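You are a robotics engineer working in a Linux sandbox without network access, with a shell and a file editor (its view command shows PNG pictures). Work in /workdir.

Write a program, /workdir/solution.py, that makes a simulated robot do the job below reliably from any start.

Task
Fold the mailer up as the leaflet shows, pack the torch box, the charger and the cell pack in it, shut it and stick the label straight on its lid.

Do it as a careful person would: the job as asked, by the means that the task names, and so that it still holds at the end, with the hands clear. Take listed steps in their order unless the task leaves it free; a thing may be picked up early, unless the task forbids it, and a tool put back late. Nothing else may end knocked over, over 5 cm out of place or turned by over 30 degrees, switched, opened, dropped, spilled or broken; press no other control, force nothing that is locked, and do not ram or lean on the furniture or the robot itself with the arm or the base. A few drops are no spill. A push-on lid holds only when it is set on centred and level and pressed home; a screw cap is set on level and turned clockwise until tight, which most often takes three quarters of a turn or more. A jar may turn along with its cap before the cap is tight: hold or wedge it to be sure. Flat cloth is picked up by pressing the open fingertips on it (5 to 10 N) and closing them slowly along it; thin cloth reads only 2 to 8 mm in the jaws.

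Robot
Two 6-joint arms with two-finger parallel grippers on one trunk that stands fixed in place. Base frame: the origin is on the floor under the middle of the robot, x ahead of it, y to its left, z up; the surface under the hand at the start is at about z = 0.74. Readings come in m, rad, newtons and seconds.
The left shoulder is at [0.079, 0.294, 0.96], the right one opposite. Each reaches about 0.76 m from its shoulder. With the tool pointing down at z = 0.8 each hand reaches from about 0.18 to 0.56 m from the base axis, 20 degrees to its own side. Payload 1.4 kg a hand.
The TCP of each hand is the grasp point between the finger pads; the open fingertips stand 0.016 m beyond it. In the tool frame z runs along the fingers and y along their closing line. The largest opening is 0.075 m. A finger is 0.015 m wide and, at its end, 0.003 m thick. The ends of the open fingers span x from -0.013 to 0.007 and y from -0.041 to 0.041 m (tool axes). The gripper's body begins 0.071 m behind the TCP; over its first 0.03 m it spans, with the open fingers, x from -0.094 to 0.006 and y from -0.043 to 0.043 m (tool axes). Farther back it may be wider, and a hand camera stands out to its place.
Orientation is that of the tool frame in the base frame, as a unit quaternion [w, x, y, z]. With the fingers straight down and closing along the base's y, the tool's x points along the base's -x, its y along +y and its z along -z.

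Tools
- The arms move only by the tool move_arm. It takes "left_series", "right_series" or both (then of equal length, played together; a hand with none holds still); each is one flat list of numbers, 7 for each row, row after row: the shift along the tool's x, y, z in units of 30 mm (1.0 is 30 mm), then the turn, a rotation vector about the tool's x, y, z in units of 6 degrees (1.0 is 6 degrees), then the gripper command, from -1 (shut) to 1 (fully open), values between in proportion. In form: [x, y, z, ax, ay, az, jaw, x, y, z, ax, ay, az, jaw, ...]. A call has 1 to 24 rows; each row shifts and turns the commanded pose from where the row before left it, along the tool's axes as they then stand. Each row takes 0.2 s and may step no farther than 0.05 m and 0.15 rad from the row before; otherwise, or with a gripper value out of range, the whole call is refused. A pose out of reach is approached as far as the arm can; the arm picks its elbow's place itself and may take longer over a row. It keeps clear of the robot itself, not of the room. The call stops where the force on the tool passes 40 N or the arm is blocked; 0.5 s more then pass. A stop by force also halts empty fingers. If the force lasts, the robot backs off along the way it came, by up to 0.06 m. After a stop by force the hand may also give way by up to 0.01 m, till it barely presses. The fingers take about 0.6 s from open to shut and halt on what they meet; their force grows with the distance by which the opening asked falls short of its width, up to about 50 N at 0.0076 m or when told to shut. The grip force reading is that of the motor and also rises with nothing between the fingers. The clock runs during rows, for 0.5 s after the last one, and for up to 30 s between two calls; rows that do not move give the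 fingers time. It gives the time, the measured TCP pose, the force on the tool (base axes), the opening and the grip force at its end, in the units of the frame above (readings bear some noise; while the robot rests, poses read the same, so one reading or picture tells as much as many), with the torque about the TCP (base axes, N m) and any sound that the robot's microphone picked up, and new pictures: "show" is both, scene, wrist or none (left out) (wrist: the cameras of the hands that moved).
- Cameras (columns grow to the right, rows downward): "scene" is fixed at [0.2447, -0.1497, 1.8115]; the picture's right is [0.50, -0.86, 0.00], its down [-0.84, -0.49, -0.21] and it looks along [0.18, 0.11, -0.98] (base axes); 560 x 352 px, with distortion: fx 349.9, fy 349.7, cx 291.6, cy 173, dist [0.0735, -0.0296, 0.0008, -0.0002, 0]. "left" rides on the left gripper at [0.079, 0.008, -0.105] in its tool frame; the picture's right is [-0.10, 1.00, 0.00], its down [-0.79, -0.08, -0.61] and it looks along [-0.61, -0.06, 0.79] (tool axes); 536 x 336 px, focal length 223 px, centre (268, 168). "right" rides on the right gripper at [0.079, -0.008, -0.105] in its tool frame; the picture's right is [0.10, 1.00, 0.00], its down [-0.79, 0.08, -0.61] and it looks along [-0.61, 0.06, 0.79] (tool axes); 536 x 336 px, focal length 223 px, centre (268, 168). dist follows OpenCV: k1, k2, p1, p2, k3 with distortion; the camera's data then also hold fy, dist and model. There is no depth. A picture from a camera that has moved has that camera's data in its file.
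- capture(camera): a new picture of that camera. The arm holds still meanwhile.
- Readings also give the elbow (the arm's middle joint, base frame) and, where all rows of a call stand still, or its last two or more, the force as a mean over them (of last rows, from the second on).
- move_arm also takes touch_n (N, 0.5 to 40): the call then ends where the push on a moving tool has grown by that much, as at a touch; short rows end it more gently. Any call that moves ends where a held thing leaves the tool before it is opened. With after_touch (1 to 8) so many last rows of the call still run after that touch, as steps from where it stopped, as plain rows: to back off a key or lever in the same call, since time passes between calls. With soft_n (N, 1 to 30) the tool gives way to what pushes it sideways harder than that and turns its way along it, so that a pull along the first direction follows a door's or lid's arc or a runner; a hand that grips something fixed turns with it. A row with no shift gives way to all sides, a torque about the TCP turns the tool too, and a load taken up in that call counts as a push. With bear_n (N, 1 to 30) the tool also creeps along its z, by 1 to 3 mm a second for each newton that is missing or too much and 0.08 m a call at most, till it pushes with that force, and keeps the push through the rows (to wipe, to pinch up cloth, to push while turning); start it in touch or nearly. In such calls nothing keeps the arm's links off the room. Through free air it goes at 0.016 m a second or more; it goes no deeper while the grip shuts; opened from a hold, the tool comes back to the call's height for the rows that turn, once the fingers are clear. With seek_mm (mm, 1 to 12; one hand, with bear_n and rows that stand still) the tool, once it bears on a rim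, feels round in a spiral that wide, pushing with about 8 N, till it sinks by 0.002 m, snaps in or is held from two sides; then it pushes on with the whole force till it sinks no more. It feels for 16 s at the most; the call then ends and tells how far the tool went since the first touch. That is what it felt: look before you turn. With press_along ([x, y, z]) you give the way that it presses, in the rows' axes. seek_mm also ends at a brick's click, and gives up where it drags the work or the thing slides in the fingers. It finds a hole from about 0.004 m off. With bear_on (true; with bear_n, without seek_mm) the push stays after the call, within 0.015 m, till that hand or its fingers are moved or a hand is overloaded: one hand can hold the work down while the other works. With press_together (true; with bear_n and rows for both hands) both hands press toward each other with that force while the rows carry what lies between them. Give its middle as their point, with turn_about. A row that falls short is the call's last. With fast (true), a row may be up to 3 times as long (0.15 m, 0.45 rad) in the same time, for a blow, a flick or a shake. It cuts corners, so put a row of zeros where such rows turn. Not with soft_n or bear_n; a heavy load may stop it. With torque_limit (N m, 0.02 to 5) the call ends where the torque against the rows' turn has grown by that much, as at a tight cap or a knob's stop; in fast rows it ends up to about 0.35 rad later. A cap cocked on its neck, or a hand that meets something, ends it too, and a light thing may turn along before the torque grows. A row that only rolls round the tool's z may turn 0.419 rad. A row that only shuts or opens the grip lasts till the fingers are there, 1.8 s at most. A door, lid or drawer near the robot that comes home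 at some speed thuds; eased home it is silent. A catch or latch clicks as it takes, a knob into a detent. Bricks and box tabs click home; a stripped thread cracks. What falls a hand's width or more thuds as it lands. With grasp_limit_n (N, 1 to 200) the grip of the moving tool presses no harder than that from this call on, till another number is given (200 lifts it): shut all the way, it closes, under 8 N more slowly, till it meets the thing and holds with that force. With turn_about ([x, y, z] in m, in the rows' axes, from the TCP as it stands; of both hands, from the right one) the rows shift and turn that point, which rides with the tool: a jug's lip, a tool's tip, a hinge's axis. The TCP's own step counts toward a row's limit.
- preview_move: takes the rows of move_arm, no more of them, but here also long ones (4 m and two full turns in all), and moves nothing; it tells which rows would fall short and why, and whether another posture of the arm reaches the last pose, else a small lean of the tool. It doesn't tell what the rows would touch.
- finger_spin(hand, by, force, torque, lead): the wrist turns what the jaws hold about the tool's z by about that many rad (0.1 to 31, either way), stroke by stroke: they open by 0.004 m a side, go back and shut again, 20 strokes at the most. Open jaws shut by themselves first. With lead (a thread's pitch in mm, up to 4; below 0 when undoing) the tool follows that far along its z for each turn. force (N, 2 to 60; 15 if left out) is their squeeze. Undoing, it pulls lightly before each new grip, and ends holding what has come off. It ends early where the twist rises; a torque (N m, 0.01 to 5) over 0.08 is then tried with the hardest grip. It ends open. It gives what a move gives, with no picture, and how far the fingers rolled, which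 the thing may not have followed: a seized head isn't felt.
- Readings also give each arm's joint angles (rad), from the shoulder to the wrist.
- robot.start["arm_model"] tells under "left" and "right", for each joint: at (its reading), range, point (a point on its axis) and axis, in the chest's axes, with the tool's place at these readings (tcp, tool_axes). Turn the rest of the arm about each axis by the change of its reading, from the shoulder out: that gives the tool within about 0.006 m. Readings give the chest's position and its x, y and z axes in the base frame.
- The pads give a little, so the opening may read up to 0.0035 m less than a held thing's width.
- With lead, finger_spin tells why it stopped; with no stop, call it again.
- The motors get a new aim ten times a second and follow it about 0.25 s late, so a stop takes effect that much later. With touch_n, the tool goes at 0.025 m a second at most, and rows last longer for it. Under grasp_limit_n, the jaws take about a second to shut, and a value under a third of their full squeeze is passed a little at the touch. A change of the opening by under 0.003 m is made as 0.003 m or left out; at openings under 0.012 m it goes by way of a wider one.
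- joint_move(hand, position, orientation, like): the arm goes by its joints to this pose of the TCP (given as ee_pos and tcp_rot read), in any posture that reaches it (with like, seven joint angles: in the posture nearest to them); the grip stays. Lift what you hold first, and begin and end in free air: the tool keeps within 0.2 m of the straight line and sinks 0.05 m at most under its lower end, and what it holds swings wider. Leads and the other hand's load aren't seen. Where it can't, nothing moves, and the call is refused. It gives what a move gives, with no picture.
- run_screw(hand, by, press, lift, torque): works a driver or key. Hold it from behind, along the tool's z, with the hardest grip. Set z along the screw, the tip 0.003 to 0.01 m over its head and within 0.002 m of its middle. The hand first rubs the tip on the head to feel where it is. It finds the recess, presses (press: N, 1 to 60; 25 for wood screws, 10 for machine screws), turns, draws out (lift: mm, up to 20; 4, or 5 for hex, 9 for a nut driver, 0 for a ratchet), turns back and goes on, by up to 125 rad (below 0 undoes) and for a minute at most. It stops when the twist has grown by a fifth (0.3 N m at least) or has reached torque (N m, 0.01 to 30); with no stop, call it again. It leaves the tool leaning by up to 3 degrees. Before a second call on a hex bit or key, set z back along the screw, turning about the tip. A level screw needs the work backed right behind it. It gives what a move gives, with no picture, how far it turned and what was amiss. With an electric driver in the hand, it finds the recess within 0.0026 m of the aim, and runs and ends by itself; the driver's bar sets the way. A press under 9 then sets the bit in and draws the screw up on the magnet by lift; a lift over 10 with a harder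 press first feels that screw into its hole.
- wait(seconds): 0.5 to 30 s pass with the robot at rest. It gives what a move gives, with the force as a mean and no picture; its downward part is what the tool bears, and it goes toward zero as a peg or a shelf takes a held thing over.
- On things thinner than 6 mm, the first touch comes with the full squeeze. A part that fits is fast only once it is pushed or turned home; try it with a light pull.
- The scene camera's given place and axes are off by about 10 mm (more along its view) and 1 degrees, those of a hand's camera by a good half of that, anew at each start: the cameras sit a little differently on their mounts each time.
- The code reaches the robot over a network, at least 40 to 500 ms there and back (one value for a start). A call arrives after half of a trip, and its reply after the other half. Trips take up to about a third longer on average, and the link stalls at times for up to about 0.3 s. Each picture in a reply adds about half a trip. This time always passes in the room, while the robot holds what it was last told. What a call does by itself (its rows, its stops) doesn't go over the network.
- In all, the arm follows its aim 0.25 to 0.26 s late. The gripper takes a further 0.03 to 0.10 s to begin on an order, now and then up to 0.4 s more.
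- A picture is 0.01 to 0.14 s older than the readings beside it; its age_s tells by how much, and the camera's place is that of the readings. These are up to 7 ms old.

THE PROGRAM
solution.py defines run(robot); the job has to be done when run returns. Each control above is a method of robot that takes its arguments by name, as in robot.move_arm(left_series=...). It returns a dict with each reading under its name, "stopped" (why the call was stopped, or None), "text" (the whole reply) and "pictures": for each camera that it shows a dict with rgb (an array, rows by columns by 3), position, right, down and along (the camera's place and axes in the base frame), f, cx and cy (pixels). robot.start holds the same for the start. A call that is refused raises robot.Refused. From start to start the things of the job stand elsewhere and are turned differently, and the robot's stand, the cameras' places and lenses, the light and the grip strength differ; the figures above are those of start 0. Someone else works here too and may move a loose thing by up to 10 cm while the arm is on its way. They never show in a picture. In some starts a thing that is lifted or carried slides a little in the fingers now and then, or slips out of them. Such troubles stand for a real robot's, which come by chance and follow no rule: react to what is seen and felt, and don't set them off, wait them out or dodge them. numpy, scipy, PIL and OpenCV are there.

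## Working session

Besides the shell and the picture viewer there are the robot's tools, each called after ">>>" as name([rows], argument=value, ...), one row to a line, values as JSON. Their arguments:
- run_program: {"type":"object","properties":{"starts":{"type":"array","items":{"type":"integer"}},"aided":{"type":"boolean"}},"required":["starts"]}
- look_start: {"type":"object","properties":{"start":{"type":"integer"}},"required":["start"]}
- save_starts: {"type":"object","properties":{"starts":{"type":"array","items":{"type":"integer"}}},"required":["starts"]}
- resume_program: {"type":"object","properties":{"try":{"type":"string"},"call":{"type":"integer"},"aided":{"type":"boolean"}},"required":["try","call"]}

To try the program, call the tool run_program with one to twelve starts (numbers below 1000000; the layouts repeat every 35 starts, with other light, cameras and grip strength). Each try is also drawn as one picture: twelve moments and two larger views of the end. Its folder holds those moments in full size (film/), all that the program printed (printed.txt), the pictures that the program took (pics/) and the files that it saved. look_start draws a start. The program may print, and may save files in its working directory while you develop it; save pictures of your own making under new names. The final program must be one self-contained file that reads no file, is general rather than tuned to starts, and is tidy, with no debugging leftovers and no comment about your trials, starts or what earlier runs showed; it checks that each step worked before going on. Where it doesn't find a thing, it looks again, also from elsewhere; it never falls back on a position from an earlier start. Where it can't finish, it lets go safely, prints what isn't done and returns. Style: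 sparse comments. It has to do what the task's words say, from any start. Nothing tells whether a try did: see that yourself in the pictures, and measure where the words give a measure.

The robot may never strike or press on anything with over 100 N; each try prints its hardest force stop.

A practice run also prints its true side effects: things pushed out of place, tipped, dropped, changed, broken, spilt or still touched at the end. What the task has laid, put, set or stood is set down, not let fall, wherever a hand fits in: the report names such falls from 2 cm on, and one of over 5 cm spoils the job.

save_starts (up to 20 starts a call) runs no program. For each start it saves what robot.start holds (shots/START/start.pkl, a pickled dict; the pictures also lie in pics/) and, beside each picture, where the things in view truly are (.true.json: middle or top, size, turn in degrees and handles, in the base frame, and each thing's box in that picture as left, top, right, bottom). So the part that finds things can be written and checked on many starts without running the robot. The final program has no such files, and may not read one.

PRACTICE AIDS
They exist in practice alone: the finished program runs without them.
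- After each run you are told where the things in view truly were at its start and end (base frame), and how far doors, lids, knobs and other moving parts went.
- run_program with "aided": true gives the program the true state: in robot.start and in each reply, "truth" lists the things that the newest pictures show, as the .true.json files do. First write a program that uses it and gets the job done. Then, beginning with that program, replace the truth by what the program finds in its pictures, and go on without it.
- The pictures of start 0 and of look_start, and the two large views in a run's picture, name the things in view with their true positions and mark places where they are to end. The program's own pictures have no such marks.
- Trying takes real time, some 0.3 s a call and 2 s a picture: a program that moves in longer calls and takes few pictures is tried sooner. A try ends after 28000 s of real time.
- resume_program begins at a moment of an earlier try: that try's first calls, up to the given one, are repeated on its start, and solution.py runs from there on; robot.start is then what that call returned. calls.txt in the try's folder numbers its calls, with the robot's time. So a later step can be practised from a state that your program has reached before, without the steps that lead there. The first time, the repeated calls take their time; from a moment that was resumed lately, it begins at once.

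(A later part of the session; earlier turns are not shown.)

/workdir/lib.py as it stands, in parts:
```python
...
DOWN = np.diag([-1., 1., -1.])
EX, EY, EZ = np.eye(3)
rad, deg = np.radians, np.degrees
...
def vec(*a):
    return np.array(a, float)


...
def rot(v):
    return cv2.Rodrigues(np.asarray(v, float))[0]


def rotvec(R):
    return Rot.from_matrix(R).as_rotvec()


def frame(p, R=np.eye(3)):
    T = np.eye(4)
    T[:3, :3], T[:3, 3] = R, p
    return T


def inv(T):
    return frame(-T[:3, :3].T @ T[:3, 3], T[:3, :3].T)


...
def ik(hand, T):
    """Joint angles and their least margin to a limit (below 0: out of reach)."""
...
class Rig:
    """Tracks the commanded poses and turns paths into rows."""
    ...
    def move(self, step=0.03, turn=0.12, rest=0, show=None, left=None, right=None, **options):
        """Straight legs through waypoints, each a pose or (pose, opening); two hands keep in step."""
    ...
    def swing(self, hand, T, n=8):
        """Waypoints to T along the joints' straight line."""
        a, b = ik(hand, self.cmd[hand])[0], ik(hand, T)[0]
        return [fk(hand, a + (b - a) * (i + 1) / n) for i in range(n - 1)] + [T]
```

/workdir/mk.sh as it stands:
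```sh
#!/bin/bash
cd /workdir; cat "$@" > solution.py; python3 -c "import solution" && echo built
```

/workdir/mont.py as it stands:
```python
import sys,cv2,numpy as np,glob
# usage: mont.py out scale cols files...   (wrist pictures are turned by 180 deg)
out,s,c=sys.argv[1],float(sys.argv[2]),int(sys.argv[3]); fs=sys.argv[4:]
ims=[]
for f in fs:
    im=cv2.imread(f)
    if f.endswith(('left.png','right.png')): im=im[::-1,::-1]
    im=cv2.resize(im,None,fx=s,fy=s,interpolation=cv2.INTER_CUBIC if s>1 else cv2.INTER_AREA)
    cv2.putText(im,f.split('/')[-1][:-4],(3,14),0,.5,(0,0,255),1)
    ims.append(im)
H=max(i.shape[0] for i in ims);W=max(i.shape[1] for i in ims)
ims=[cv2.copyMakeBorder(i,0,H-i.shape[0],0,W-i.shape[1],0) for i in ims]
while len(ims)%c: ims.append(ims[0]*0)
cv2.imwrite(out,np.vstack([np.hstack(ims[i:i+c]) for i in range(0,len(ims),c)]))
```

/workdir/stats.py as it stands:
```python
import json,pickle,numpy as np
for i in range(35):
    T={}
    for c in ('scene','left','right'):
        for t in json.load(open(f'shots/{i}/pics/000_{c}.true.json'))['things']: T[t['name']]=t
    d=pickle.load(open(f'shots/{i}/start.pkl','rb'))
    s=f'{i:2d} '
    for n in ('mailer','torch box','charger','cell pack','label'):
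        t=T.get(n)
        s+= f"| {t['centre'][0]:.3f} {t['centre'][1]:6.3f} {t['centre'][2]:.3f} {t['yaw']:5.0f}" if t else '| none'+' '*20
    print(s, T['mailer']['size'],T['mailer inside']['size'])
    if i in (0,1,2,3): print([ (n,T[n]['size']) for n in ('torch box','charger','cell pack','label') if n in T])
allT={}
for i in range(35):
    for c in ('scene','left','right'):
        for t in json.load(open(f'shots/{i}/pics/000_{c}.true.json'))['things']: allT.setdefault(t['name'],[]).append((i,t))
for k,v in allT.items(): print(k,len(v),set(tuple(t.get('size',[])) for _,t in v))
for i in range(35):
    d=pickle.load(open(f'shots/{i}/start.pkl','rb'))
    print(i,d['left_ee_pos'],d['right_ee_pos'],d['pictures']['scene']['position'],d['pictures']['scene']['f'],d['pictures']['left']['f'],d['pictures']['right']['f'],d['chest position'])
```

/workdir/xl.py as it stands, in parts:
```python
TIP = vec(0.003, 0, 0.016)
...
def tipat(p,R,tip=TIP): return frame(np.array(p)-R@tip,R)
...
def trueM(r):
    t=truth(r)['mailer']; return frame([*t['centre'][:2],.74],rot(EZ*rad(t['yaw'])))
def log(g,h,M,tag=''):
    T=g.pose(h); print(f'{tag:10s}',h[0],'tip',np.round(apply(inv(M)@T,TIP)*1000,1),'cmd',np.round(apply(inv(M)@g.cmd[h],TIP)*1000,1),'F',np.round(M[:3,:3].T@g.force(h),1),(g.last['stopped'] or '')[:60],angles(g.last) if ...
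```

View /workdir/start0/pics/000_scene.png

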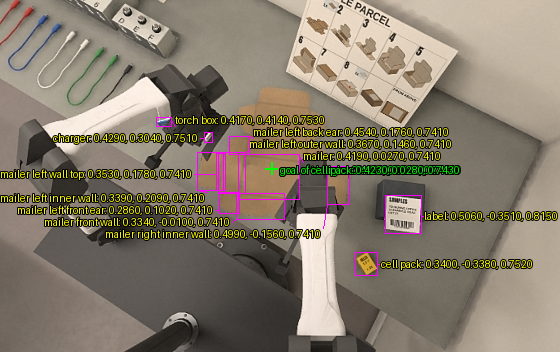

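```bash
cd /workdir; python3 stats.py; ls v pics runs/004_start0/pics | head -150; cat shots/0/pics/000_scene.true.json | head -c 5000
```

```text
 0 | 0.419  0.027 0.741   -66| 0.417  0.414 0.753  -135| 0.429  0.304 0.751    -2| 0.340 -0.338 0.752   -29| 0.506 -0.351 0.815   -66 [0.196, 0.123, 0.003] [0.152, 0.096]
[('torch box', [0.04, 0.072, 0.026]), ('charger', [0.032, 0.08, 0.022]), ('cell pack', [0.036, 0.052, 0.024]), ('label', [0.095, 0.095, 0.0])]
 1 | 0.411  0.055 0.741   -83| 0.312  0.351 0.753   141| 0.607  0.314 0.751   164| 0.317 -0.252 0.752   -79| 0.479 -0.366 0.815   -77 [0.196, 0.123, 0.003] [0.152, 0.096]
[('torch box', [0.04, 0.072, 0.026]), ('charger', [0.032, 0.08, 0.022]), ('cell pack', [0.036, 0.052, 0.024]), ('label', [0.095, 0.095, 0.0])]
 2 | 0.336  0.163 0.741  -119| 0.293  0.424 0.753    32| 0.584  0.303 0.751  -155| 0.312 -0.197 0.752   -94| 0.456 -0.188 0.815  -117 [0.196, 0.123, 0.003] [0.152, 0.096]
[('torch box', [0.04, 0.072, 0.026]), ('charger', [0.032, 0.08, 0.022]), ('cell pack', [0.036, 0.052, 0.024]), ('label', [0.095, 0.095, 0.0])]
 3 | 0.362  0.150 0.741   -92| 0.518  0.392 0.753  -113| 0.264  0.378 0.751    -3| 0.292 -0.135 0.752   -99| 0.488 -0.214 0.815   -67 [0.196, 0.123, 0.003] [0.152, 0.096]
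[('torch box', [0.04, 0.072, 0.026]), ('charger', [0.032, 0.08, 0.022]), ('cell pack', [0.036, 0.052, 0.024]), ('label', [0.095, 0.095, 0.0])]
 4 | 0.496  0.150 0.741   121| 0.302  0.296 0.753   -10| 0.577  0.391 0.751   -52| 0.285 -0.137 0.752    34| 0.506 -0.225 0.815   -78 [0.196, 0.123, 0.003] [0.152, 0.096]
 5 | 0.380  0.109 0.741   -73| 0.342  0.415 0.753   -30| 0.345  0.532 0.751    94| 0.269 -0.132 0.752  -117| 0.538 -0.218 0.815   -92 [0.196, 0.123, 0.003] [0.152, 0.096]
 6 | 0.436 -0.074 0.741    82| 0.387  0.301 0.753   -88| 0.542  0.238 0.751    -8| 0.426 -0.411 0.752    -3| 0.532 -0.384 0.815   -57 [0.196, 0.123, 0.003] [0.152, 0.096]
 7 | 0.445  0.086 0.741  -103| 0.595  0.380 0.753  -136| 0.378  0.364 0.751   -20| 0.411 -0.438 0.752   168| 0.649 -0.372 0.815   -94 [0.196, 0.123, 0.003] [0.152, 0.096]
 8 | 0.306  0.085 0.741   -89| 0.360  0.394 0.753  -136| 0.475  0.293 0.751  -142| 0.406 -0.118 0.752   115| 0.318 -0.386 0.815   -84 [0.196, 0.123, 0.003] [0.152, 0.096]
 9 | 0.335  0.061 0.741   -92| 0.370  0.479 0.753   -96| 0.268  0.321 0.751   -28| 0.323 -0.251 0.752  -175| 0.483 -0.166 0.815  -111 [0.196, 0.123, 0.003] [0.152, 0.096]
10 | 0.285  0.095 0.741   -91| 0.400  0.493 0.753    12| 0.520  0.380 0.751   -40| 0.265 -0.315 0.752   119| 0.544 -0.272 0.815   -62 [0.196, 0.123, 0.003] [0.152, 0.096]
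11 | 0.429  0.041 0.741    -9| 0.506  0.418 0.753   -31| 0.261  0.222 0.751   -99| 0.256 -0.198 0.752   -74| 0.375 -0.282 0.815   -53 [0.196, 0.123, 0.003] [0.152, 0.096]
12 | 0.386 -0.015 0.741  -125| 0.362  0.207 0.753   105| 0.484  0.337 0.751    22| 0.343 -0.346 0.752  -154| 0.567 -0.434 0.815   -69 [0.196, 0.123, 0.003] [0.152, 0.096]
13 | 0.369 -0.047 0.741  -113| 0.593  0.089 0.753    47| 0.482  0.303 0.751   114| 0.375 -0.295 0.752  -172| 0.622 -0.339 0.815  -105 [0.196, 0.123, 0.003] [0.152, 0.096]
14 | 0.439  0.128 0.741  -116| 0.403  0.392 0.753   126| 0.535  0.434 0.751   -81| 0.340 -0.338 0.752   174| 0.472 -0.310 0.815   -77 [0.196, 0.123, 0.003] [0.152, 0.096]
15 | 0.263 -0.079 0.741   -82| 0.545  0.182 0.753    -3| 0.263  0.305 0.751   -11| 0.227 -0.404 0.752  -120| 0.446 -0.323 0.815  -117 [0.196, 0.123, 0.003] [0.152, 0.096]
16 | 0.432 -0.056 0.741   -93| 0.324  0.273 0.753  -104| 0.564  0.192 0.751  -156| 0.305 -0.296 0.752   119| 0.512 -0.317 0.815   -92 [0.196, 0.123, 0.003] [0.152, 0.096]
17 | 0.375  0.008 0.741  -106| 0.353  0.310 0.753    34| 0.646  0.305 0.751  -141| 0.312 -0.443 0.752   -22| 0.475 -0.364 0.815   -88 [0.196, 0.123, 0.003] [0.152, 0.096]
18 | 0.443  0.072 0.741   -90| 0.426  0.403 0.753   162| 0.600  0.338 0.751  -118| 0.365 -0.263 0.752    63| 0.650 -0.271 0.815   -91 [0.196, 0.123, 0.003] [0.152, 0.096]
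19 | 0.356  0.036 0.741  -102| 0.516  0.382 0.753  -170| 0.561  0.253 0.751   -41| 0.366 -0.346 0.752   161| 0.600 -0.276 0.815   -64 [0.196, 0.123, 0.003] [0.152, 0.096]
20 | 0.411  0.075 0.741  -109| 0.438  0.394 0.753   127| 0.570  0.343 0.751    39| 0.391 -0.290 0.752   170| 0.633 -0.290 0.815   -75 [0.196, 0.123, 0.003] [0.152, 0.096]
21 | 0.473 -0.128 0.741   -32| 0.411  0.169 0.753   -30| 0.525  0.283 0.751  -117| 0.376 -0.330 0.752    97| 0.557 -0.385 0.815   -63 [0.196, 0.123, 0.003] [0.152, 0.096]
22 | 0.443  0.151 0.741   -86| 0.313  0.396 0.753     9| 0.406  0.528 0.751   101| 0.351 -0.099 0.752   -84| 0.591 -0.223 0.815   -88 [0.196, 0.123, 0.003] [0.152, 0.096]
23 | 0.400  0.000 0.741   -78| 0.366  0.321 0.753    62| 0.657  0.221 0.751    20| 0.410 -0.389 0.752   132| 0.560 -0.304 0.815  -121 [0.196, 0.123, 0.003] [0.152, 0.096]
24 | 0.369 -0.032 0.741   -81| 0.560  0.340 0.753  -120| 0.346  0.305 0.751   153| 0.392 -0.453 0.752    84| 0.541 -0.419 0.815   -82 [0.196, 0.123, 0.003] [0.152, 0.096]
25 | 0.407 -0.080 0.741  -115| 0.319  0.243 0.753  -158| 0.519  0.248 0.751   146| 0.353 -0.361 0.752   170| 0.462 -0.406 0.815  -101 [0.196, 0.123, 0.003] [0.152, 0.096]
26 | 0.377  0.129 0.741   -98| 0.485  0.444 0.753    34| 0.560  0.304 0.751   133| 0.507 -0.459 0.752   107| 0.482 -0.297 0.815   -98 [0.196, 0.123, 0.003] [0.152, 0.096]
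27 | 0.466  0.104 0.741   -80| 0.672  0.360 0.753   -74| 0.380  0.397 0.751  -151| 0.490 -0.269 0.752     3| 0.632 -0.164 0.815   -73 [0.196, 0.123, 0.003] [0.152, 0.096]
28 | 0.341  0.147 0.741   -66| 0.294  0.414 0.753    56| 0.465  0.434 0.751   147| 0.371 -0.276 0.752    17| 0.483 -0.224 0.815   -73 [0.196, 0.123, 0.003] [0.152, 0.096]
29 | 0.450  0.014 0.741    -1| 0.375  0.447 0.753   -31| 0.524  0.383 0.751  -166| 0.271 -0.166 0.752   -99| 0.436 -0.250 0.815   -90 [0.196, 0.123, 0.003] [0.152, 0.096]
30 | 0.409  0.148 0.741   -97| 0.331  0.424 0.753   -79| 0.572  0.350 0.751    95| 0.336 -0.206 0.752   104| 0.587 -0.102 0.815  -101 [0.196, 0.123, 0.003] [0.152, 0.096]
31 | 0.265  0.117 0.741   -83| 0.315  0.471 0.753  -140| 0.402  0.433 0.751   151| 0.234 -0.168 0.752   101| 0.363 -0.217 0.815   -53 [0.196, 0.123, 0.003] [0.152, 0.096]
32 | 0.530  0.175 0.741   121| 0.393  0.468 0.753   -72| 0.498  0.554 0.751   100| 0.414 -0.220 0.752    -4| 0.556 -0.176 0.815   -56 [0.196, 0.123, 0.003] [0.152, 0.096]
33 | 0.470  0.081 0.741    48| 0.384  0.396 0.753  -162| 0.507  0.382 0.751   -53| 0.460 -0.192 0.752   169| 0.619 -0.222 0.815   -68 [0.196, 0.123, 0.003] [0.152, 0.096]
34 | 0.403  0.088 0.741   -77| 0.482  0.350 0.753   175| 0.337  0.410 0.751   134| 0.340 -0.140 0.752   -23| 0.517 -0.201 0.815  -118 [0.196, 0.123, 0.003] [0.152, 0.096]
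mailer 105 {(0.196, 0.123, 0.003)}
torch box 105 {(0.04, 0.072, 0.026)}
mailer inside 105 {(0.152, 0.096)}
charger 105 {(0.032, 0.08, 0.022)}
cell pack 105 {(0.036, 0.052, 0.024)}
label 105 {(0.095, 0.095, 0.0)}
mailer left inner wall 78 {()}
mailer left wall top 87 {()}
mailer left outer wall 93 {()}
mailer right front ear 87 {()}
mailer left front ear 81 {()}
mailer left back ear 63 {()}
mailer front wall 84 {()}
mailer right outer wall 87 {()}
mailer right wall top 78 {()}
mailer right inner wall 72 {()}
mailer right back ear 60 {()}
mailer tuck flap 12 {()}
mailer lid 24 {()}
mailer left lid wing 36 {()}
mailer right lid wing 15 {()}
mailer back wall 63 {()}
black lead 9 {()}
black plug 12 {(0.013, 0.013, 0.048)}
label feeder 9 {(0.12, 0.118, 0.075)}
0 [0.3419, 0.1969, 0.9558] [0.3078, -0.1282, 0.9553] [ 0.2447 -0.1497  1.8115] 349.9 223.4 223.4 [0.0001, -0.0002, 0.96]
1 [0.2932, 0.1624, 0.999] [0.3103, -0.1274, 0.9557] [ 0.2479 -0.2212  1.8274] 340.9 223.4 223.4 [0.0, -0.0002, 0.9601]
2 [0.2991, 0.2561, 0.9548] [0.2707, -0.0285, 0.9555] [ 0.1556 -0.1094  1.7747] 303.7 223.4 223.4 [0.0001, 0.0001, 0.9598]
3 [0.3246, 0.2289, 1.0058] [0.2698, -0.048, 0.9797] [ 0.2545 -0.1596  1.7218] 312.4 223.4 223.4 [0.0, -0.0, 0.96]
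4 [0.309, 0.2491, 0.9554] [0.2734, -0.0187, 0.9555] [ 0.2716 -0.1069  1.7559] 363.8 223.4 223.4 [0.0, 0.0001, 0.96]
5 [0.3476, 0.3113, 0.9554] [0.2728, 0.0067, 0.9553] [0.1461 0.1096 1.8099] 360.7 223.4 223.4 [0.0001, -0.0, 0.96]
6 [0.2842, 0.4301, 0.9549] [0.2792, -0.1833, 1.0059] [ 0.1965 -0.2171  1.8265] 312.6 223.4 223.4 [-0.0, 0.0001, 0.96]
7 [0.3047, 0.1371, 1.0093] [0.3411, -0.5119, 0.9542] [0.3555 0.2516 1.8142] 285.1 223.4 223.4 [0.0002, -0.0001, 0.9602]
8 [0.3555, 0.2318, 0.9551] [0.3262, -0.0747, 0.955] [ 0.2498 -0.0525  1.8635] 291.8 223.4 223.4 [-0.0, -0.0, 0.9599]
9 [0.3152, 0.2389, 1.0174] [0.2702, -0.0468, 0.9551] [ 0.11   -0.0757  1.7705] 305.1 223.4 223.4 [0.0001, -0.0002, 0.96]
10 [0.2784, 0.1871, 1.0228] [0.3253, -0.0771, 0.9553] [-0.0194 -0.1429  2.1585] 428.5 223.4 223.4 [0.0001, -0.0001, 0.9601]
11 [0.2822, 0.1781, 0.9972] [0.3151, -0.1104, 0.9554] [ 0.1353 -0.0821  2.1229] 405.3 223.4 223.4 [0.0001, -0.0, 0.96]
12 [0.3174, 0.1097, 0.9559] [0.3436, -0.1914, 0.9551] [ 0.3098 -0.1079  1.8392] 364.5 223.4 223.4 [0.0001, 0.0002, 0.9601]
13 [0.3242, 0.0791, 0.956] [0.2404, -0.4867, 0.996] [ 0.2759 -0.2497  1.7752] 391.1 223.4 223.4 [-0.0001, -0.0001, 0.96]
14 [0.3366, 0.1989, 0.9856] [0.2688, -0.0562, 0.9551] [ 0.0357 -0.1834  2.1346] 442.7 223.4 223.4 [-0.0001, 0.0001, 0.9599]
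15 [0.2633, 0.0792, 0.9819] [0.3189, -0.2327, 1.009] [ 0.1238 -0.2914  1.7967] 265.5 223.4 223.4 [0.0001, -0.0001, 0.9598]
16 [0.3166, 0.1041, 0.9886] [0.338, -0.2098, 0.9548] [ 0.2563 -0.2605  1.7693] 451.0 223.4 223.4 [0.0001, 0.0001, 0.96]
17 [0.2499, 0.1145, 1.0212] [0.293, -0.1591, 0.9967] [ 0.116  -0.226   1.8173] 286.1 223.4 223.4 [0.0002, -0.0, 0.96]
18 [0.2378, 0.4852, 1.0222] [0.2578, -0.0877, 1.0034] [0.3145 0.4374 1.7771] 310.3 223.4 223.4 [-0.0, -0.0, 0.96]
19 [0.3183, 0.5348, 0.9567] [0.3093, -0.1258, 0.9558] [ 0.1242 -0.1773  1.8198] 298.3 223.4 223.4 [-0.0001, 0.0001, 0.9601]
20 [0.2934, 0.1617, 0.9903] [0.2704, -0.0511, 0.9554] [ 0.2699 -0.1227  1.8018] 448.2 223.4 223.4 [-0.0001, -0.0001, 0.96]
21 [0.2697, 0.0428, 0.9561] [0.3169, -0.235, 1.0221] [0.3007 0.0593 1.771 ] 379.7 223.4 223.4 [0.0001, 0.0, 0.9599]
22 [0.3659, 0.3113, 0.9554] [0.3043, -0.3886, 0.9733] [ 0.2867 -0.208   1.7976] 375.6 223.4 223.4 [0.0, 0.0, 0.9601]
23 [0.3211, 0.0921, 0.9556] [0.3009, -0.1361, 0.9559] [ 0.2611 -0.2174  1.8202] 300.5 223.4 223.4 [-0.0002, 0.0001, 0.96]
24 [0.3184, 0.1071, 0.9547] [0.345, -0.1925, 0.955] [ 0.2236 -0.3205  1.7937] 268.7 223.4 223.4 [-0.0001, 0.0, 0.9598]
25 [0.3177, 0.1075, 0.9551] [0.2907, -0.166, 0.987] [ 0.0712 -0.0409  1.7639] 343.2 223.4 223.4 [-0.0, 0.0, 0.96]
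26 [0.349, 0.1807, 0.9555] [0.2767, -0.4375, 0.9986] [ 0.1534 -0.2493  1.7934] 418.2 223.4 223.4 [-0.0, -0.0001, 0.9602]
27 [0.3459, 0.1947, 0.9519] [0.2881, -0.4268, 0.993] [ 0.0953 -0.3464  1.6752] 365.1 223.4 223.4 [-0.0, -0.0001, 0.9602]
28 [0.3243, 0.2884, 1.0257] [0.2965, -0.398, 0.952] [ 0.1335 -0.2442  1.7761] 391.2 223.4 223.4 [-0.0, -0.0001, 0.9601]
29 [0.3252, 0.2238, 1.0048] [0.2673, -0.0596, 0.9553] [0.1279 0.2894 2.1016] 401.8 223.4 223.4 [0.0, 0.0002, 0.9599]
30 [0.3638, 0.2566, 0.9553] [0.2703, -0.044, 0.9548] [ 0.2476 -0.0401  1.7957] 354.4 223.4 223.4 [0.0, -0.0, 0.96]
31 [0.3, 0.2525, 1.0175] [0.2723, -0.0069, 0.9556] [ 0.0782 -0.0176  1.7596] 291.7 223.4 223.4 [-0.0001, -0.0001, 0.9601]
32 [0.3128, 0.2763, 0.9555] [0.2999, -0.3921, 0.9533] [0.0237 0.342  2.1143] 462.7 223.4 223.4 [-0.0002, 0.0, 0.9598]
33 [0.3482, 0.1887, 0.9556] [0.2865, -0.427, 0.9539] [0.1865 0.1028 1.8147] 403.4 223.4 223.4 [-0.0, 0.0001, 0.96]
34 [0.3104, 0.2462, 1.019] [0.2716, -0.0249, 0.9558] [0.3374 0.02   1.7543] 348.7 223.4 223.4 [-0.0001, 0.0001, 0.9599]
pics:

runs/004_start0/pics:
000_left.json
000_left.png
000_right.json
000_right.png
000_scene.json
000_scene.png
004_right.json
004_right.png
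005_right.json
005_right.png
011_right.json
011_right.png
013_right.json
013_right.png
015_right.json
015_right.png
018_right.json
018_right.png
022_right.json
022_right.png
023_left.json
023_left.png
025_right.json
025_right.png
026_left.json
026_left.png
027_right.json
027_right.png
030_left.json
030_left.png
031_left.json
031_left.png
032_left.json
032_left.png
034_left.json
034_left.png
035_left.json
035_left.png
036_left.json
036_left.png

v:
a.png
b.png
c.png
m0.png
m1.png
m2.png
{"time_s": 0.0, "things": [{"name": "mailer", "centre": [0.419, 0.027, 0.741], "size": [0.196, 0.123, 0.003], "yaw": -66.0, "tilt": 0, "foot_top_z": [0.74, 0.743], "box": [238, 154, 299, 199]}, {"name": "torch box", "centre": [0.417, 0.414, 0.753], "size": [0.04, 0.072, 0.026], "yaw": -135.0, "tilt": 0, "foot_top_z": [0.74, 0.766], "box": [156, 117, 171, 126]}, {"name": "mailer inside", "top": [0.423, 0.028, 0.743], "size": [0.152, 0.096], "yaw": -66.0}, {"name": "charger", "centre": [0.429, 0.304, 0.751], "size": [0.032, 0.08, 0.022], "yaw": -2.0, "tilt": 0, "foot_top_z": [0.74, 0.762], "box": [204, 132, 212, 142]}, {"name": "cell pack", "centre": [0.34, -0.338, 0.752], "size": [0.036, 0.052, 0.024], "yaw": -29.0, "tilt": 0, "foot_top_z": [0.74, 0.764], "box": [355, 252, 377, 275]}, {"name": "label", "centre": [0.506, -0.351, 0.815], "size": [0.095, 0.095, 0.0], "yaw": -66.0, "tilt": 0, "foot_top_z": [0.814, 0.816], "box": [385, 195, 421, 233]}, {"name": "mailer left inner wall", "centre": [0.339, 0.209, 0.741], "handles": [[0.33, 0.231, 0.741]], "moves": "turns", "axis": [0.92, 0.4, 0.0], "pivot": [0.352, 0.181, 0.741], "now": 0.0, "shut_open": [90.0, 0.0], "box": [197, 152, 223, 190]}, {"name": "mailer left wall top", "centre": [0.353, 0.178, 0.741], "moves": "turns", "axis": [0.92, 0.4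, 0.0], "pivot": [0.354, 0.175, 0.741], "now": 0.0, "shut_open": [90.0, 0.0], "box": [216, 153, 225, 190]}, {"name": "mailer left outer wall", "centre": [0.367, 0.146, 0.741], "moves": "turns", "axis": [0.92, 0.4, 0.0], "pivot": [0.38, 0.117, 0.741], "now": 0.0, "shut_open": [90.0, 0.0], "box": [218, 152, 245, 193]}, {"name": "mailer right front ear", "centre": [0.384, -0.122, 0.741], "handles": [[0.397, -0.141, 0.741]], "moves": "turns", "axis": [-0.92, -0.4, 0.0], "pivot": [0.371, -0.098, 0.741], "now": -0.0, "shut_open": [90.0, 0.0]}, {"name": "mailer left front ear", "centre": [0.286, 0.102, 0.741], "handles": [[0.281, 0.124, 0.741]], "moves": "turns", "axis": [0.92, 0.4, 0.0], "pivot": [0.295, 0.076, 0.741], "now": -0.0, "shut_open": [90.0, 0.0], "box": [219, 192, 239, 213]}, {"name": "mailer left back ear", "centre": [0.454, 0.176, 0.741], "handles": [[0.442, 0.194, 0.741]], "moves": "turns", "axis": [0.92, 0.4, 0.0], "pivot": [0.467, 0.151, 0.741], "now": 0.0, "shut_open": [90.0, 0.0], "box": [229, 136, 249, 154]}, {"name": "mailer front wall", "centre": [0.334, -0.01, 0.741], "moves": "turns", "axis": [-0.4, 0.92, 0.0], "pivot": [0.363, 0.002, 0.741], "now": 0.0, "shut_open": [90.0, 0.0], "box": [236, 193, 284, 219]}, {"name": "mailer right outer wall", "centre": [0.471, -0.092, 0.741], "moves": "turns", "axis": [-0.92, -0.4, 0.0], "pivot": [0.459, -0.063, 0.741], "now": 0.0, "shut_open": [90.0, 0.0]}, {"name": "mailer right wall top", "centre": [0.485, -0.124, 0.741], "moves": "turns", "axis": [-0.92, -0.4, 0.0], "pivot": [0.484, -0.121, 0.741], "now": 0.0, "shut_open": [90.0, 0.0]}, {"name": "mailer right inner wall", "centre": [0.499, -0.156, 0.741], "handles": [[0.509, -0.177, 0.741]], "moves": "turns", "axis": [-0.92, -0.4, 0.0], "pivot": [0.487, -0.127, 0.741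], "now": 0.0, "shut_open": [90.0, 0.0], "box": [327, 166, 349, 204]}]}
```

```bash
cd /workdir; python3 mont.py v/a.png 1 3 runs/004_start0/pics/0{04,05,11,13,15,18,22,25,27}_right.png runs/004_start0/pics/0{23,26,30}_left.png; cat runs/004_start0/solution.py | tail -40
```

```text
                paths[h] += [(blend(now[h][0], goal[h][0], (i + 1) / n), goal[h][1]) for i in range(n)]
            now = goal
        for h in ways:
            paths[h] += [now[h]] * rest
        return self.play(paths, show, **options)

    def swing(self, hand, T, n=8):
        """Waypoints to T along the joints' straight line."""
        a, b = ik(hand, self.cmd[hand])[0], ik(hand, T)[0]
        return [fk(hand, a + (b - a) * (i + 1) / n) for i in range(n - 1)] + [T]


def run(robot):
    np.set_printoptions(precision=4,suppress=True,linewidth=150)
    g=Rig(robot)
    def go(h,T,show=None,jaw=None,swing=False):
        print(h,'margin',round(ik(h,T)[1],2),end=' ')
        w=g.swing(h,T) if swing else [T]
        if jaw is not None: w=[(x,jaw) for x in w]
        r=g.move(**{h:w},show=show,rest=1)
        print(T[:3,3],(g.pose(h)[:3,3]-T[:3,3])*1000,deg(rotvec(g.pose(h)[:3,:3]@T[:3,:3].T)),r['stopped'])
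    go('left',frame([.3,.45,1.0],DOWN))
    go('right',frame([.55,-.2,.98],rot(-EY*.6)@DOWN),swing=True)
    go('right',frame([.74,-.19,.89],rot(EZ*.1)@rot(-EY*1.0)@DOWN),'wrist')
    go('right',frame([.72,-.08,.89],rot(EZ*.3)@rot(-EY*1.05)@DOWN),'wrist')
    go('right',frame([.55,-.2,.98],rot(-EY*.6)@DOWN))
    # gripper seen by the other hand
    Rr=rot(EZ*1.3)@rot(-EY*.75)@DOWN
    go('right',frame([.40,-.10,1.0],Rr),swing=True)
    for yaw in (0,-.75,-1.57,-2.3,.7):
        T=frame([.38,.1,.88],rot(EZ*yaw)@DOWN)
        go('left',T,swing=True)
        robot.capture(camera='right')
    for yaw in (0,-1.57):
        T=frame([.38,.1,.88],rot(EZ*yaw)@DOWN)
        go('left',T,swing=True,jaw=0,show='wrist')
        robot.capture(camera='right')
    go('right',frame([.3,-.45,1.0],DOWN),swing=True)
    for x,y,z,yaw,p in ((.35,.15,.9,-.8,0),(.35,.15,.83,-.8,0),(.3,.05,.85,-.3,.2),(.42,.1,.85,.3,.1),(.35,.2,.82,.3,.1),(.48,.15,.83,-.3,0)):
        go('left',frame([x,y,z],rot(EZ*yaw)@rot(EY*p)@DOWN),'wrist',swing=True)
```

View /workdir/v/a.png

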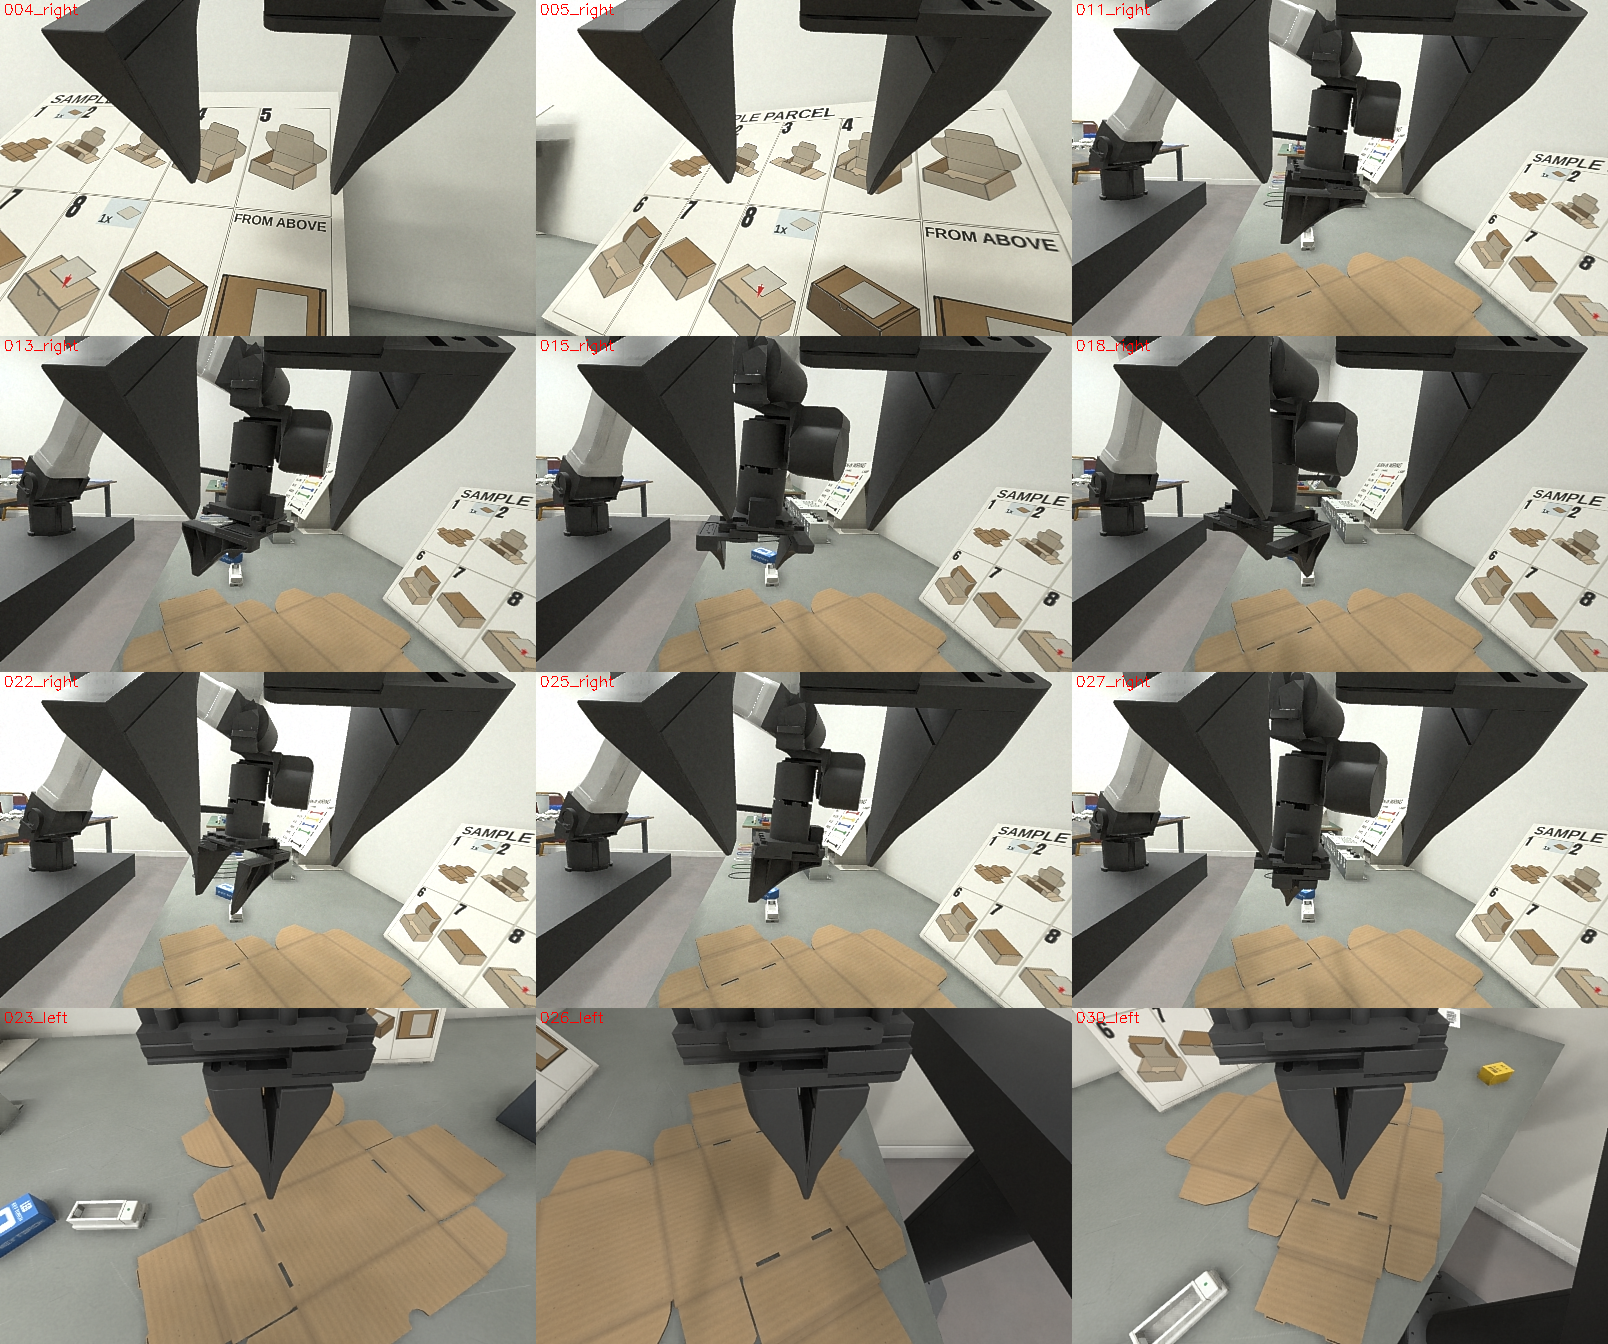

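```bash
cd /workdir; cat >> xl.py <<'EOF'

def ori(back, lean_back=0, lean_side=0):
    """Fingers down, slanted side toward azimuth `back` (deg, mailer frame: 0=+u, 90=+v); leaning away from it by lean_back; tip swung to the left of it by lean_side."""
    return rot(EZ*rad(back))@rot(EX*rad(lean_side))@rot(-EY*rad(lean_back))@DOWN
def mk(M):
    def at(u,v,z,R,tip=TIP): return M@tipat(vec(u,v,z)/1000,R,tip)
    return at
def margins(h,ws):
    return round(min(ik(h,w[0] if isinstance(w,tuple) else w)[1] for w in ws),2)
EOF
cat > e4.py <<'EOF'

def run(robot):
    g=Rig(robot); M=trueM(robot.start); at=mk(M)
    Rl=ori(0,22,8); Rr=ori(180,28,12)
    u0=-35
    g.move(left=[(w,0) for w in g.swing('left',at(u0,-136,60,Rl))],right=[(w,0) for w in g.swing('right',at(15,15,80,Rr))],rest=1)
    log(g,'left',M);log(g,'right',M)
    g.move(left=at(u0,-136,12,Rl),right=at(15,15,15,Rr),step=.015)
    g.move(left=at(u0,-136,-2,Rl),right=at(15,15,-18,Rr),step=.005,rest=1,show='scene')
    log(g,'left',M);log(g,'right',M)
    g.move(left=at(u0,-110,-2,Rl),step=.005,rest=1); log(g,'left',M,'push')
    def arc(a,r=48,side=8): return at(u0,-61.5-r*np.cos(rad(a)),r*np.sin(rad(a)),ori(0,22,side))
    g.move(left=[arc(a) for a in (10,20,30,40)],step=.006); log(g,'left',M,'40')
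    g.move(left=[arc(a,46,12) for a in (50,60,70,80,90)],step=.01); log(g,'left',M,'90')
    g.move(left=[arc(a,45,20) for a in (105,120,135,150)],step=.01); log(g,'left',M,'150')
    g.move(left=[arc(a,45,20) for a in (165,180,190)],step=.006,rest=2,show='both'); log(g,'left',M,'190');log(g,'right',M)
    g.move(left=[arc(a,48,20) for a in (165,140,115,90,60)],step=.015,rest=2); log(g,'left',M,'back')
    # reverse
    g.move(left=[at(u0,-90,85,Rl),at(u0,-40,85,Rl),arc(115,45)],step=.015); log(g,'left',M,'inside')
    for a1 in (60,30,0):
        g.move(left=[arc(a,45) for a in range(90,a1-1,-15)],step=.012,rest=1); log(g,'left',M,'rev')
        g.move(left=[arc(a,45) for a in range(a1+15,121,15)],step=.012,rest=2); log(g,'left',M,'rel')
    g.move(left=at(u0,-40,100,Rl),right=at(15,15,100,Rr),show='both')
EOF
./mk.sh lib.py xl.py e4.py
```

```text
built
```

>>> run_program(starts=[9], aided=true)

```text
start 9: the program ran to its end; ended at 38 s after 17 calls; force stops 0; side effects: none; picture: runs/013_start9/film.png
truly, at the start (base frame, m): mailer middle [0.335, 0.061, 0.741], turned -92.0 degrees; torch box middle [0.37, 0.479, 0.753], turned -96.0 degrees; mailer inside top [0.339, 0.061, 0.743], turned -92.0 degrees; charger middle [0.268, 0.321, 0.751], turned -28.0 degrees; cell pack middle [0.323, -0.251, 0.752], turned -175.0 degrees; label middle [0.483, -0.166, 0.815], turned -111.0 degrees; mailer right front ear middle [0.24, -0.059, 0.741], turned to -0.0 degrees (shut 90.0, open 0.0); mailer right outer wall middle [0.331, -0.069, 0.741], turned to 0.0 degrees (shut 90.0, open 0.0); mailer right wall top middle [0.33, -0.104, 0.741], turned to 0.0 degrees (shut 90.0, open 0.0); mailer right inner wall middle [0.329, -0.138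, 0.741], turned to 0.0 degrees (shut 90.0, open 0.0); mailer front wall middle [0.242, 0.063, 0.741], turned to 0.0 degrees (shut 90.0, open 0.0); mailer right back ear middle [0.423, -0.064, 0.741], turned to 0.0 degrees (shut 90.0, open 0.0); mailer left wall top middle [0.339, 0.225, 0.741], turned to 0.0 degrees (shut 90.0, open 0.0); mailer left inner wall middle [0.34, 0.26, 0.741], turned to 0.0 degrees (shut 90.0, open 0.0); mailer left outer wall middle [0.338, 0.191, 0.741], turned to 0.0 degrees (shut 90.0, open 0.0); mailer back wall middle [0.428, 0.058, 0.741], turned to -0.0 degrees (shut 90.0, open 0.0)
truly, at the end (base frame, m): mailer middle [0.341, 0.056, 0.741], turned -91.0 degrees; torch box middle [0.37, 0.479, 0.753], turned -96.0 degrees; mailer inside top [0.345, 0.056, 0.743], turned -91.0 degrees; charger middle [0.268, 0.321, 0.751], turned -28.0 degrees; label middle [0.483, -0.166, 0.815], turned -111.0 degrees; mailer right outer wall middle [0.338, -0.074, 0.742], turned to 0.0 degrees (shut 90.0, open 0.0); mailer back wall middle [0.435, 0.054, 0.741], turned to -0.0 degrees (shut 90.0, open 0.0); mailer front wall middle [0.249, 0.058, 0.742], turned to 0.0 degrees (shut 90.0, open 0.0); mailer left outer wall middle [0.345, 0.186, 0.742], turned to 0.0 degrees (shut 90.0, open 0.0); mailer right back ear middle [0.43, -0.069, 0.742], turned to 0.0 degrees (shut 90.0, open 0.0); mailer right wall top middle [0.337, -0.109, 0.742], turned to -0.0 degrees (shut 90.0, open 0.0); mailer right front ear middle [0.247, -0.064, 0.742], turned to 0.0 degrees (shut 90.0, open 0.0); mailer left front ear middle [0.253, 0.18, 0.742], turned to 0.0 degrees (shut 90.0, open 0.0); mailer left wall top middle [0.346, 0.221, 0.742], turned to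 -0.0 degrees (shut 90.0, open 0.0); mailer left back ear middle [0.436, 0.176, 0.742], turned to 0.0 degrees (shut 90.0, open 0.0); mailer right inner wall middle [0.337, -0.143, 0.742], turned to -0.0 degrees (shut 90.0, open 0.0)
truly, parts that move: mailer right front ear turns from 90 (shut) to 0 (open) degrees: -0 at the start, -0 to -0 on the way, 0 at the end; mailer right outer wall turns from 90 (shut) to 0 (open) degrees: 0 at the start, 0 to 0 on the way, 0 at the end; mailer right wall top turns from 90 (shut) to 0 (open) degrees: 0 at the start, 0 to 0 on the way, -0 at the end; mailer right inner wall turns from 90 (shut) to 0 (open) degrees: 0 at the start, 0 to 0 on the way, -0 at the end; mailer front wall turns from 90 (shut) to 0 (open) degrees: 0 at the start, 0 to 0 on the way, 0 at the end; mailer right back ear turns from 90 (shut) to 0 (open) degrees: 0 at the start, 0 to 0 on the way, 0 at the end; mailer left wall top turns from 90 (shut) to 0 (open) degrees: 0 at the start, 0 to 0 on the way, -0 at the end; mailer left inner wall turns from 90 (shut) to 0 (open) degrees: 0 at the start, 0 to 0 on the way, 0 at the end
           l tip [ -43.1 -111.7   78.7] cmd [ -35. -136.   60.] F [0.8 1.6 0.9]   | [0.335, 0.061, 0.741] y-92.0 t0 left hand out of reach, approached as far as the arm can: row 15 (row 15: the arm would meet the robot's body; short by 0.015 m and 0.105 rad)
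           r tip [20.3  7.8 90.8] cmd [15. 15. 80.] F [ 2.2 -4.4  0.3]   | [0.335, 0.061, 0.741] y-92.0 t0 left hand out of reach, approached as far as the arm can: row 15 (row 15: the arm would meet the robot's body; short by 0.015 m and 0.105 rad)
           l tip [ -42.9 -115.4   18.5] cmd [ -35. -136.   -2.] F [-0.1  0.5  0.5]   | [0.335, 0.061, 0.741] y-92.0 t0
           r tip [25.2  7.2  6.9] cmd [ 15.  15. -18.] F [ 1.4 -1.   7.7]   | [0.335, 0.061, 0.741] y-92.0 t0
push       l tip [-48.7 -91.8  15.7] cmd [ -35. -110.   -2.] F [ 1.9  1.  -1.1]   | [0.335, 0.061, 0.741] y-92.0 t0
40         l tip [-51.4 -78.6  45.7] cmd [-35.  -98.3  30.9] F [ 0.7  0.7 -0.9]   | [0.335, 0.061, 0.741] y-92.0 t0
90         l tip [-56.8 -41.3  61.2] cmd [-35.  -61.5  46. ] F [-1.9 -4.1 -0.1]   | [0.335, 0.061, 0.741] y-92.0 t0
150        l tip [-64.5 -10.3  35.2] cmd [-35.  -22.5  22.5] F [-0.4 -3.2 -0.1]   | [0.335, 0.061, 0.741] y-92.0 t0
190        l tip [-52.6   8.2  23.8] cmd [-35.  -17.2  -7.8] F [-5.7 -7.9 13.8]   | [0.342, 0.055, 0.741] y-91.0 t0
           r tip [29.3 15.   6.8] cmd [ 15.  15. -18.] F [2.4 2.6 6.6]   | [0.342, 0.055, 0.741] y-91.0 t0
back       l tip [-52.8 -63.8  56.2] cmd [-35.  -85.5  41.6] F [ 1.3  1.  -0.9]   | [0.342, 0.055, 0.741] y-91.0 t0
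inside     l tip [-60.6 -21.3  57.9] cmd [-35.  -42.5  40.8] F [ 1.  -0.5  0.4]   | [0.342, 0.055, 0.741] y-91.0 t0
rev        l tip [-53.3 -63.7  55. ] cmd [-35. -84.  39.] F [0.2 1.1 0. ]   | [0.342, 0.055, 0.741] y-91.0 t0
rel        l tip [-63.  -21.7  52.7] cmd [-35. -39.  39.] F [-0.1 -1.1  1. ]   | [0.342, 0.055, 0.741] y-91.0 t0
rev        l tip [-49.2 -80.   41.8] cmd [ -35.  -100.5   22.5] F [-0.7  0.9  0.9]   | [0.342, 0.055, 0.741] y-91.0 t0
rel        l tip [-62.5 -20.7  52.9] cmd [-35. -39.  39.] F [-0.6 -0.8 -0.4]   | [0.342, 0.056, 0.741] y-91.0 t0
rev        l tip [-48.5 -87.1  18.8] cmd [ -35.  -106.5    0. ] F [0.7 0.1 1. ]   | [0.342, 0.056, 0.741] y-91.0 t0
rel        l tip [-63.4 -20.8  52.9] cmd [-35. -39.  39.] F [-0.3 -0.3 -0.3]   | [0.342, 0.056, 0.741] y-91.0 t0
```

```bash
cd /workdir
cat > e5.py <<'EOF'

def rows(T,ws):
    out=[]
    for U in ws:
        D=inv(T)@U; out+=[*(D[:3,3]/.03),*(deg(rotvec(D[:3,:3]))/6),-1]; T=U
    return [float(v) for v in out]
def run(robot):
    g=Rig(robot); M=frame([0,0,.74],rot(-EZ*np.pi/2)); at=mk(M)
    g.move(right=g.swing('right',frame([.3,-.45,1.0],DOWN)))
    first=True
    for (b,l,s) in ((0,22,8),(0,0,0),(0,22,-15),(0,22,25),(90,0,0),(90,25,0),(45,20,0)):
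      for u,z in ((-60,0),(-60,60),(-200,0)):
        R=ori(b,l,s)
        ws=[at(u,v,z,R) for v in range(330,100,-10)]
        r=robot.preview_move(left_series=rows(g.cmd['left'],ws))
        if first: print(r); first=False
        import re
        m=re.search(r'row (\d+)',r['text'])
        print(b,l,s,u,z,(340-10*int(m.group(1)) if m else None), r['text'][:150] if u==-200 else '')
EOF
./mk.sh lib.py xl.py e5.py
```

```text
built
```

>>> run_program(starts=[9])

```text
start 9: the program ran to its end; ended at 6 s after 22 calls; force stops 0; side effects: none; picture: runs/014_start9/film.png
truly, at the start (base frame, m): mailer middle [0.335, 0.061, 0.741], turned -92.0 degrees; torch box middle [0.37, 0.479, 0.753], turned -96.0 degrees; mailer inside top [0.339, 0.061, 0.743], turned -92.0 degrees; charger middle [0.268, 0.321, 0.751], turned -28.0 degrees; cell pack middle [0.323, -0.251, 0.752], turned -175.0 degrees; label middle [0.483, -0.166, 0.815], turned -111.0 degrees; mailer right front ear middle [0.24, -0.059, 0.741], turned to -0.0 degrees (shut 90.0, open 0.0); mailer right outer wall middle [0.331, -0.069, 0.741], turned to 0.0 degrees (shut 90.0, open 0.0); mailer right wall top middle [0.33, -0.104, 0.741], turned to 0.0 degrees (shut 90.0, open 0.0); mailer right inner wall middle [0.329, -0.138, 0.741], turned to 0.0 degrees (shut 90.0, open 0.0); mailer front wall middle [0.242, 0.063, 0.741], turned to 0.0 degrees (shut 90.0, open 0.0); mailer right back ear middle [0.423, -0.064, 0.741], turned to 0.0 degrees (shut 90.0, open 0.0); mailer left wall top middle [0.339, 0.225, 0.741], turned to 0.0 degrees (shut 90.0, open 0.0); mailer left inner wall middle [0.34, 0.26, 0.741], turned to 0.0 degrees (shut 90.0, open 0.0); mailer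 left outer wall middle [0.338, 0.191, 0.741], turned to 0.0 degrees (shut 90.0, open 0.0); mailer back wall middle [0.428, 0.058, 0.741], turned to -0.0 degrees (shut 90.0, open 0.0)
truly, at the end (base frame, m): mailer middle [0.335, 0.061, 0.741], turned -92.0 degrees; torch box middle [0.37, 0.479, 0.753], turned -96.0 degrees; mailer inside top [0.339, 0.061, 0.743], turned -92.0 degrees; charger middle [0.268, 0.321, 0.751], turned -28.0 degrees; cell pack middle [0.323, -0.251, 0.752], turned -175.0 degrees; label middle [0.483, -0.166, 0.815], turned -111.0 degrees; mailer left wall top middle [0.339, 0.225, 0.741], turned to 0.0 degrees (shut 90.0, open 0.0); mailer left inner wall middle [0.34, 0.26, 0.741], turned to 0.0 degrees (shut 90.0, open 0.0); mailer left outer wall middle [0.338, 0.191, 0.741], turned to 0.0 degrees (shut 90.0, open 0.0); mailer left front ear middle [0.246, 0.185, 0.741], turned to -0.0 degrees (shut 90.0, open 0.0); mailer left back ear middle [0.43, 0.181, 0.741], turned to 0.0 degrees (shut 90.0, open 0.0); mailer front wall middle [0.242, 0.063, 0.741], turned to 0.0 degrees (shut 90.0, open 0.0); mailer back wall middle [0.428, 0.058, 0.741], turned to -0.0 degrees (shut 90.0, open 0.0); mailer left lid wing middle [0.523, 0.166, 0.741], turned to 0.0 degrees (shut 90.0, open 0.0); mailer lid middle [0.519, 0.056, 0.741], turned to -0.0 degrees (shut 90.0, open 0.0); mailer right inner wall middle [0.329, -0.138, 0.741], turned to 0.0 degrees (shut 90.0, open 0.0)
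truly, parts that move: mailer right front ear turns from 90 (shut) to 0 (open) degrees: -0 at the start, -0 to -0 on the way, -0 at the end; mailer right outer wall turns from 90 (shut) to 0 (open) degrees: 0 at the start, 0 to 0 on the way, 0 at the end; mailer right wall top turns from 90 (shut) to 0 (open) degrees: 0 at the start, 0 to 0 on the way, 0 at the end; mailer right inner wall turns from 90 (shut) to 0 (open) degrees: 0 at the start, 0 to 0 on the way, 0 at the end; mailer front wall turns from 90 (shut) to 0 (open) degrees: 0 at the start, 0 to 0 on the way, 0 at the end; mailer right back ear turns from 90 (shut) to 0 (open) degrees: 0 at the start, 0 to 0 on the way, 0 at the end; mailer left wall top turns from 90 (shut) to 0 (open) degrees: 0 at the start, 0 to 0 on the way, 0 at the end; mailer left inner wall turns from 90 (shut) to 0 (open) degrees: 0 at the start, 0 to 0 on the way, 0 at the end
{'stopped': None, 'text': "left hand would fall short: row 11, 12, 13, 14, 15, 16, 17, 18, 19, 20, 21, 22, 23 (row 11: the arm would meet the robot's body; short by 0.013 m and 0.0 rad; no clear posture reaches the last pose from here)", 'left hand would fall short': "row 11, 12, 13, 14, 15, 16, 17, 18, 19, 20, 21, 22, 23 (row 11: the arm would meet the robot's body; short by 0.013 m and 0.0 rad; no clear posture reaches the last pose from here)", 'pictures': {}}
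0 22 8 -60 0 230 
0 22 8 -60 60 230 
0 22 8 -200 0 230 left hand would fall short: row 11, 12, 13, 14, 15, 16, 17, 18, 19, 20, 21, 22, 23 (row 11: the arm would meet the robot's body; short by 0.013 m and 
0 0 0 -60 0 220 
0 0 0 -60 60 210 
0 0 0 -200 0 220 left hand would fall short: row 12, 13, 14, 15, 16, 17, 18, 19, 20, 21, 22, 23 (row 12: the arm would meet the robot's body; short by 0.009 m and 0.0 
0 22 -15 -60 0 200 
0 22 -15 -60 60 200 
0 22 -15 -200 0 200 left hand would fall short: row 14, 15, 16, 17, 18, 19, 20, 21, 22, 23 (row 14: the arm would meet the robot's body; short by 0.009 m and 0.0 rad; no 
0 22 25 -60 0 260 
0 22 25 -60 60 250 
0 22 25 -200 0 260 left hand would fall short: row 8, 9, 10, 11, 12, 13, 14, 15, 16, 17, 18, 19, 20, 21, 22, 23 (row 8: the arm would meet the robot's body; short by 0.0
90 0 0 -60 0 160 
90 0 0 -60 60 160 
90 0 0 -200 0 180 left hand would fall short: row 16, 17, 18, 19, 20, 21, 22, 23 (row 16: the arm would meet the robot's body; short by 0.012 m and 0.0 rad; no clear po
90 25 0 -60 0 310 
90 25 0 -60 60 190 
90 25 0 -200 0 310 left hand would fall short: row 3, 4, 5, 6, 7, 8, 9, 10, 11, 12, 13, 14, 15, 16, 17, 18, 19, 20, 21, 22, 23 (row 3: the arm would meet the robot's bod
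45 20 0 -60 0 260 
45 20 0 -60 60 210 
45 20 0 -200 0 260 left hand would fall short: row 8, 9, 10, 11, 12, 13, 14, 15, 16, 17, 18, 19, 20, 21, 22, 23 (row 8: the arm would meet the robot's body; short by 0.0
```

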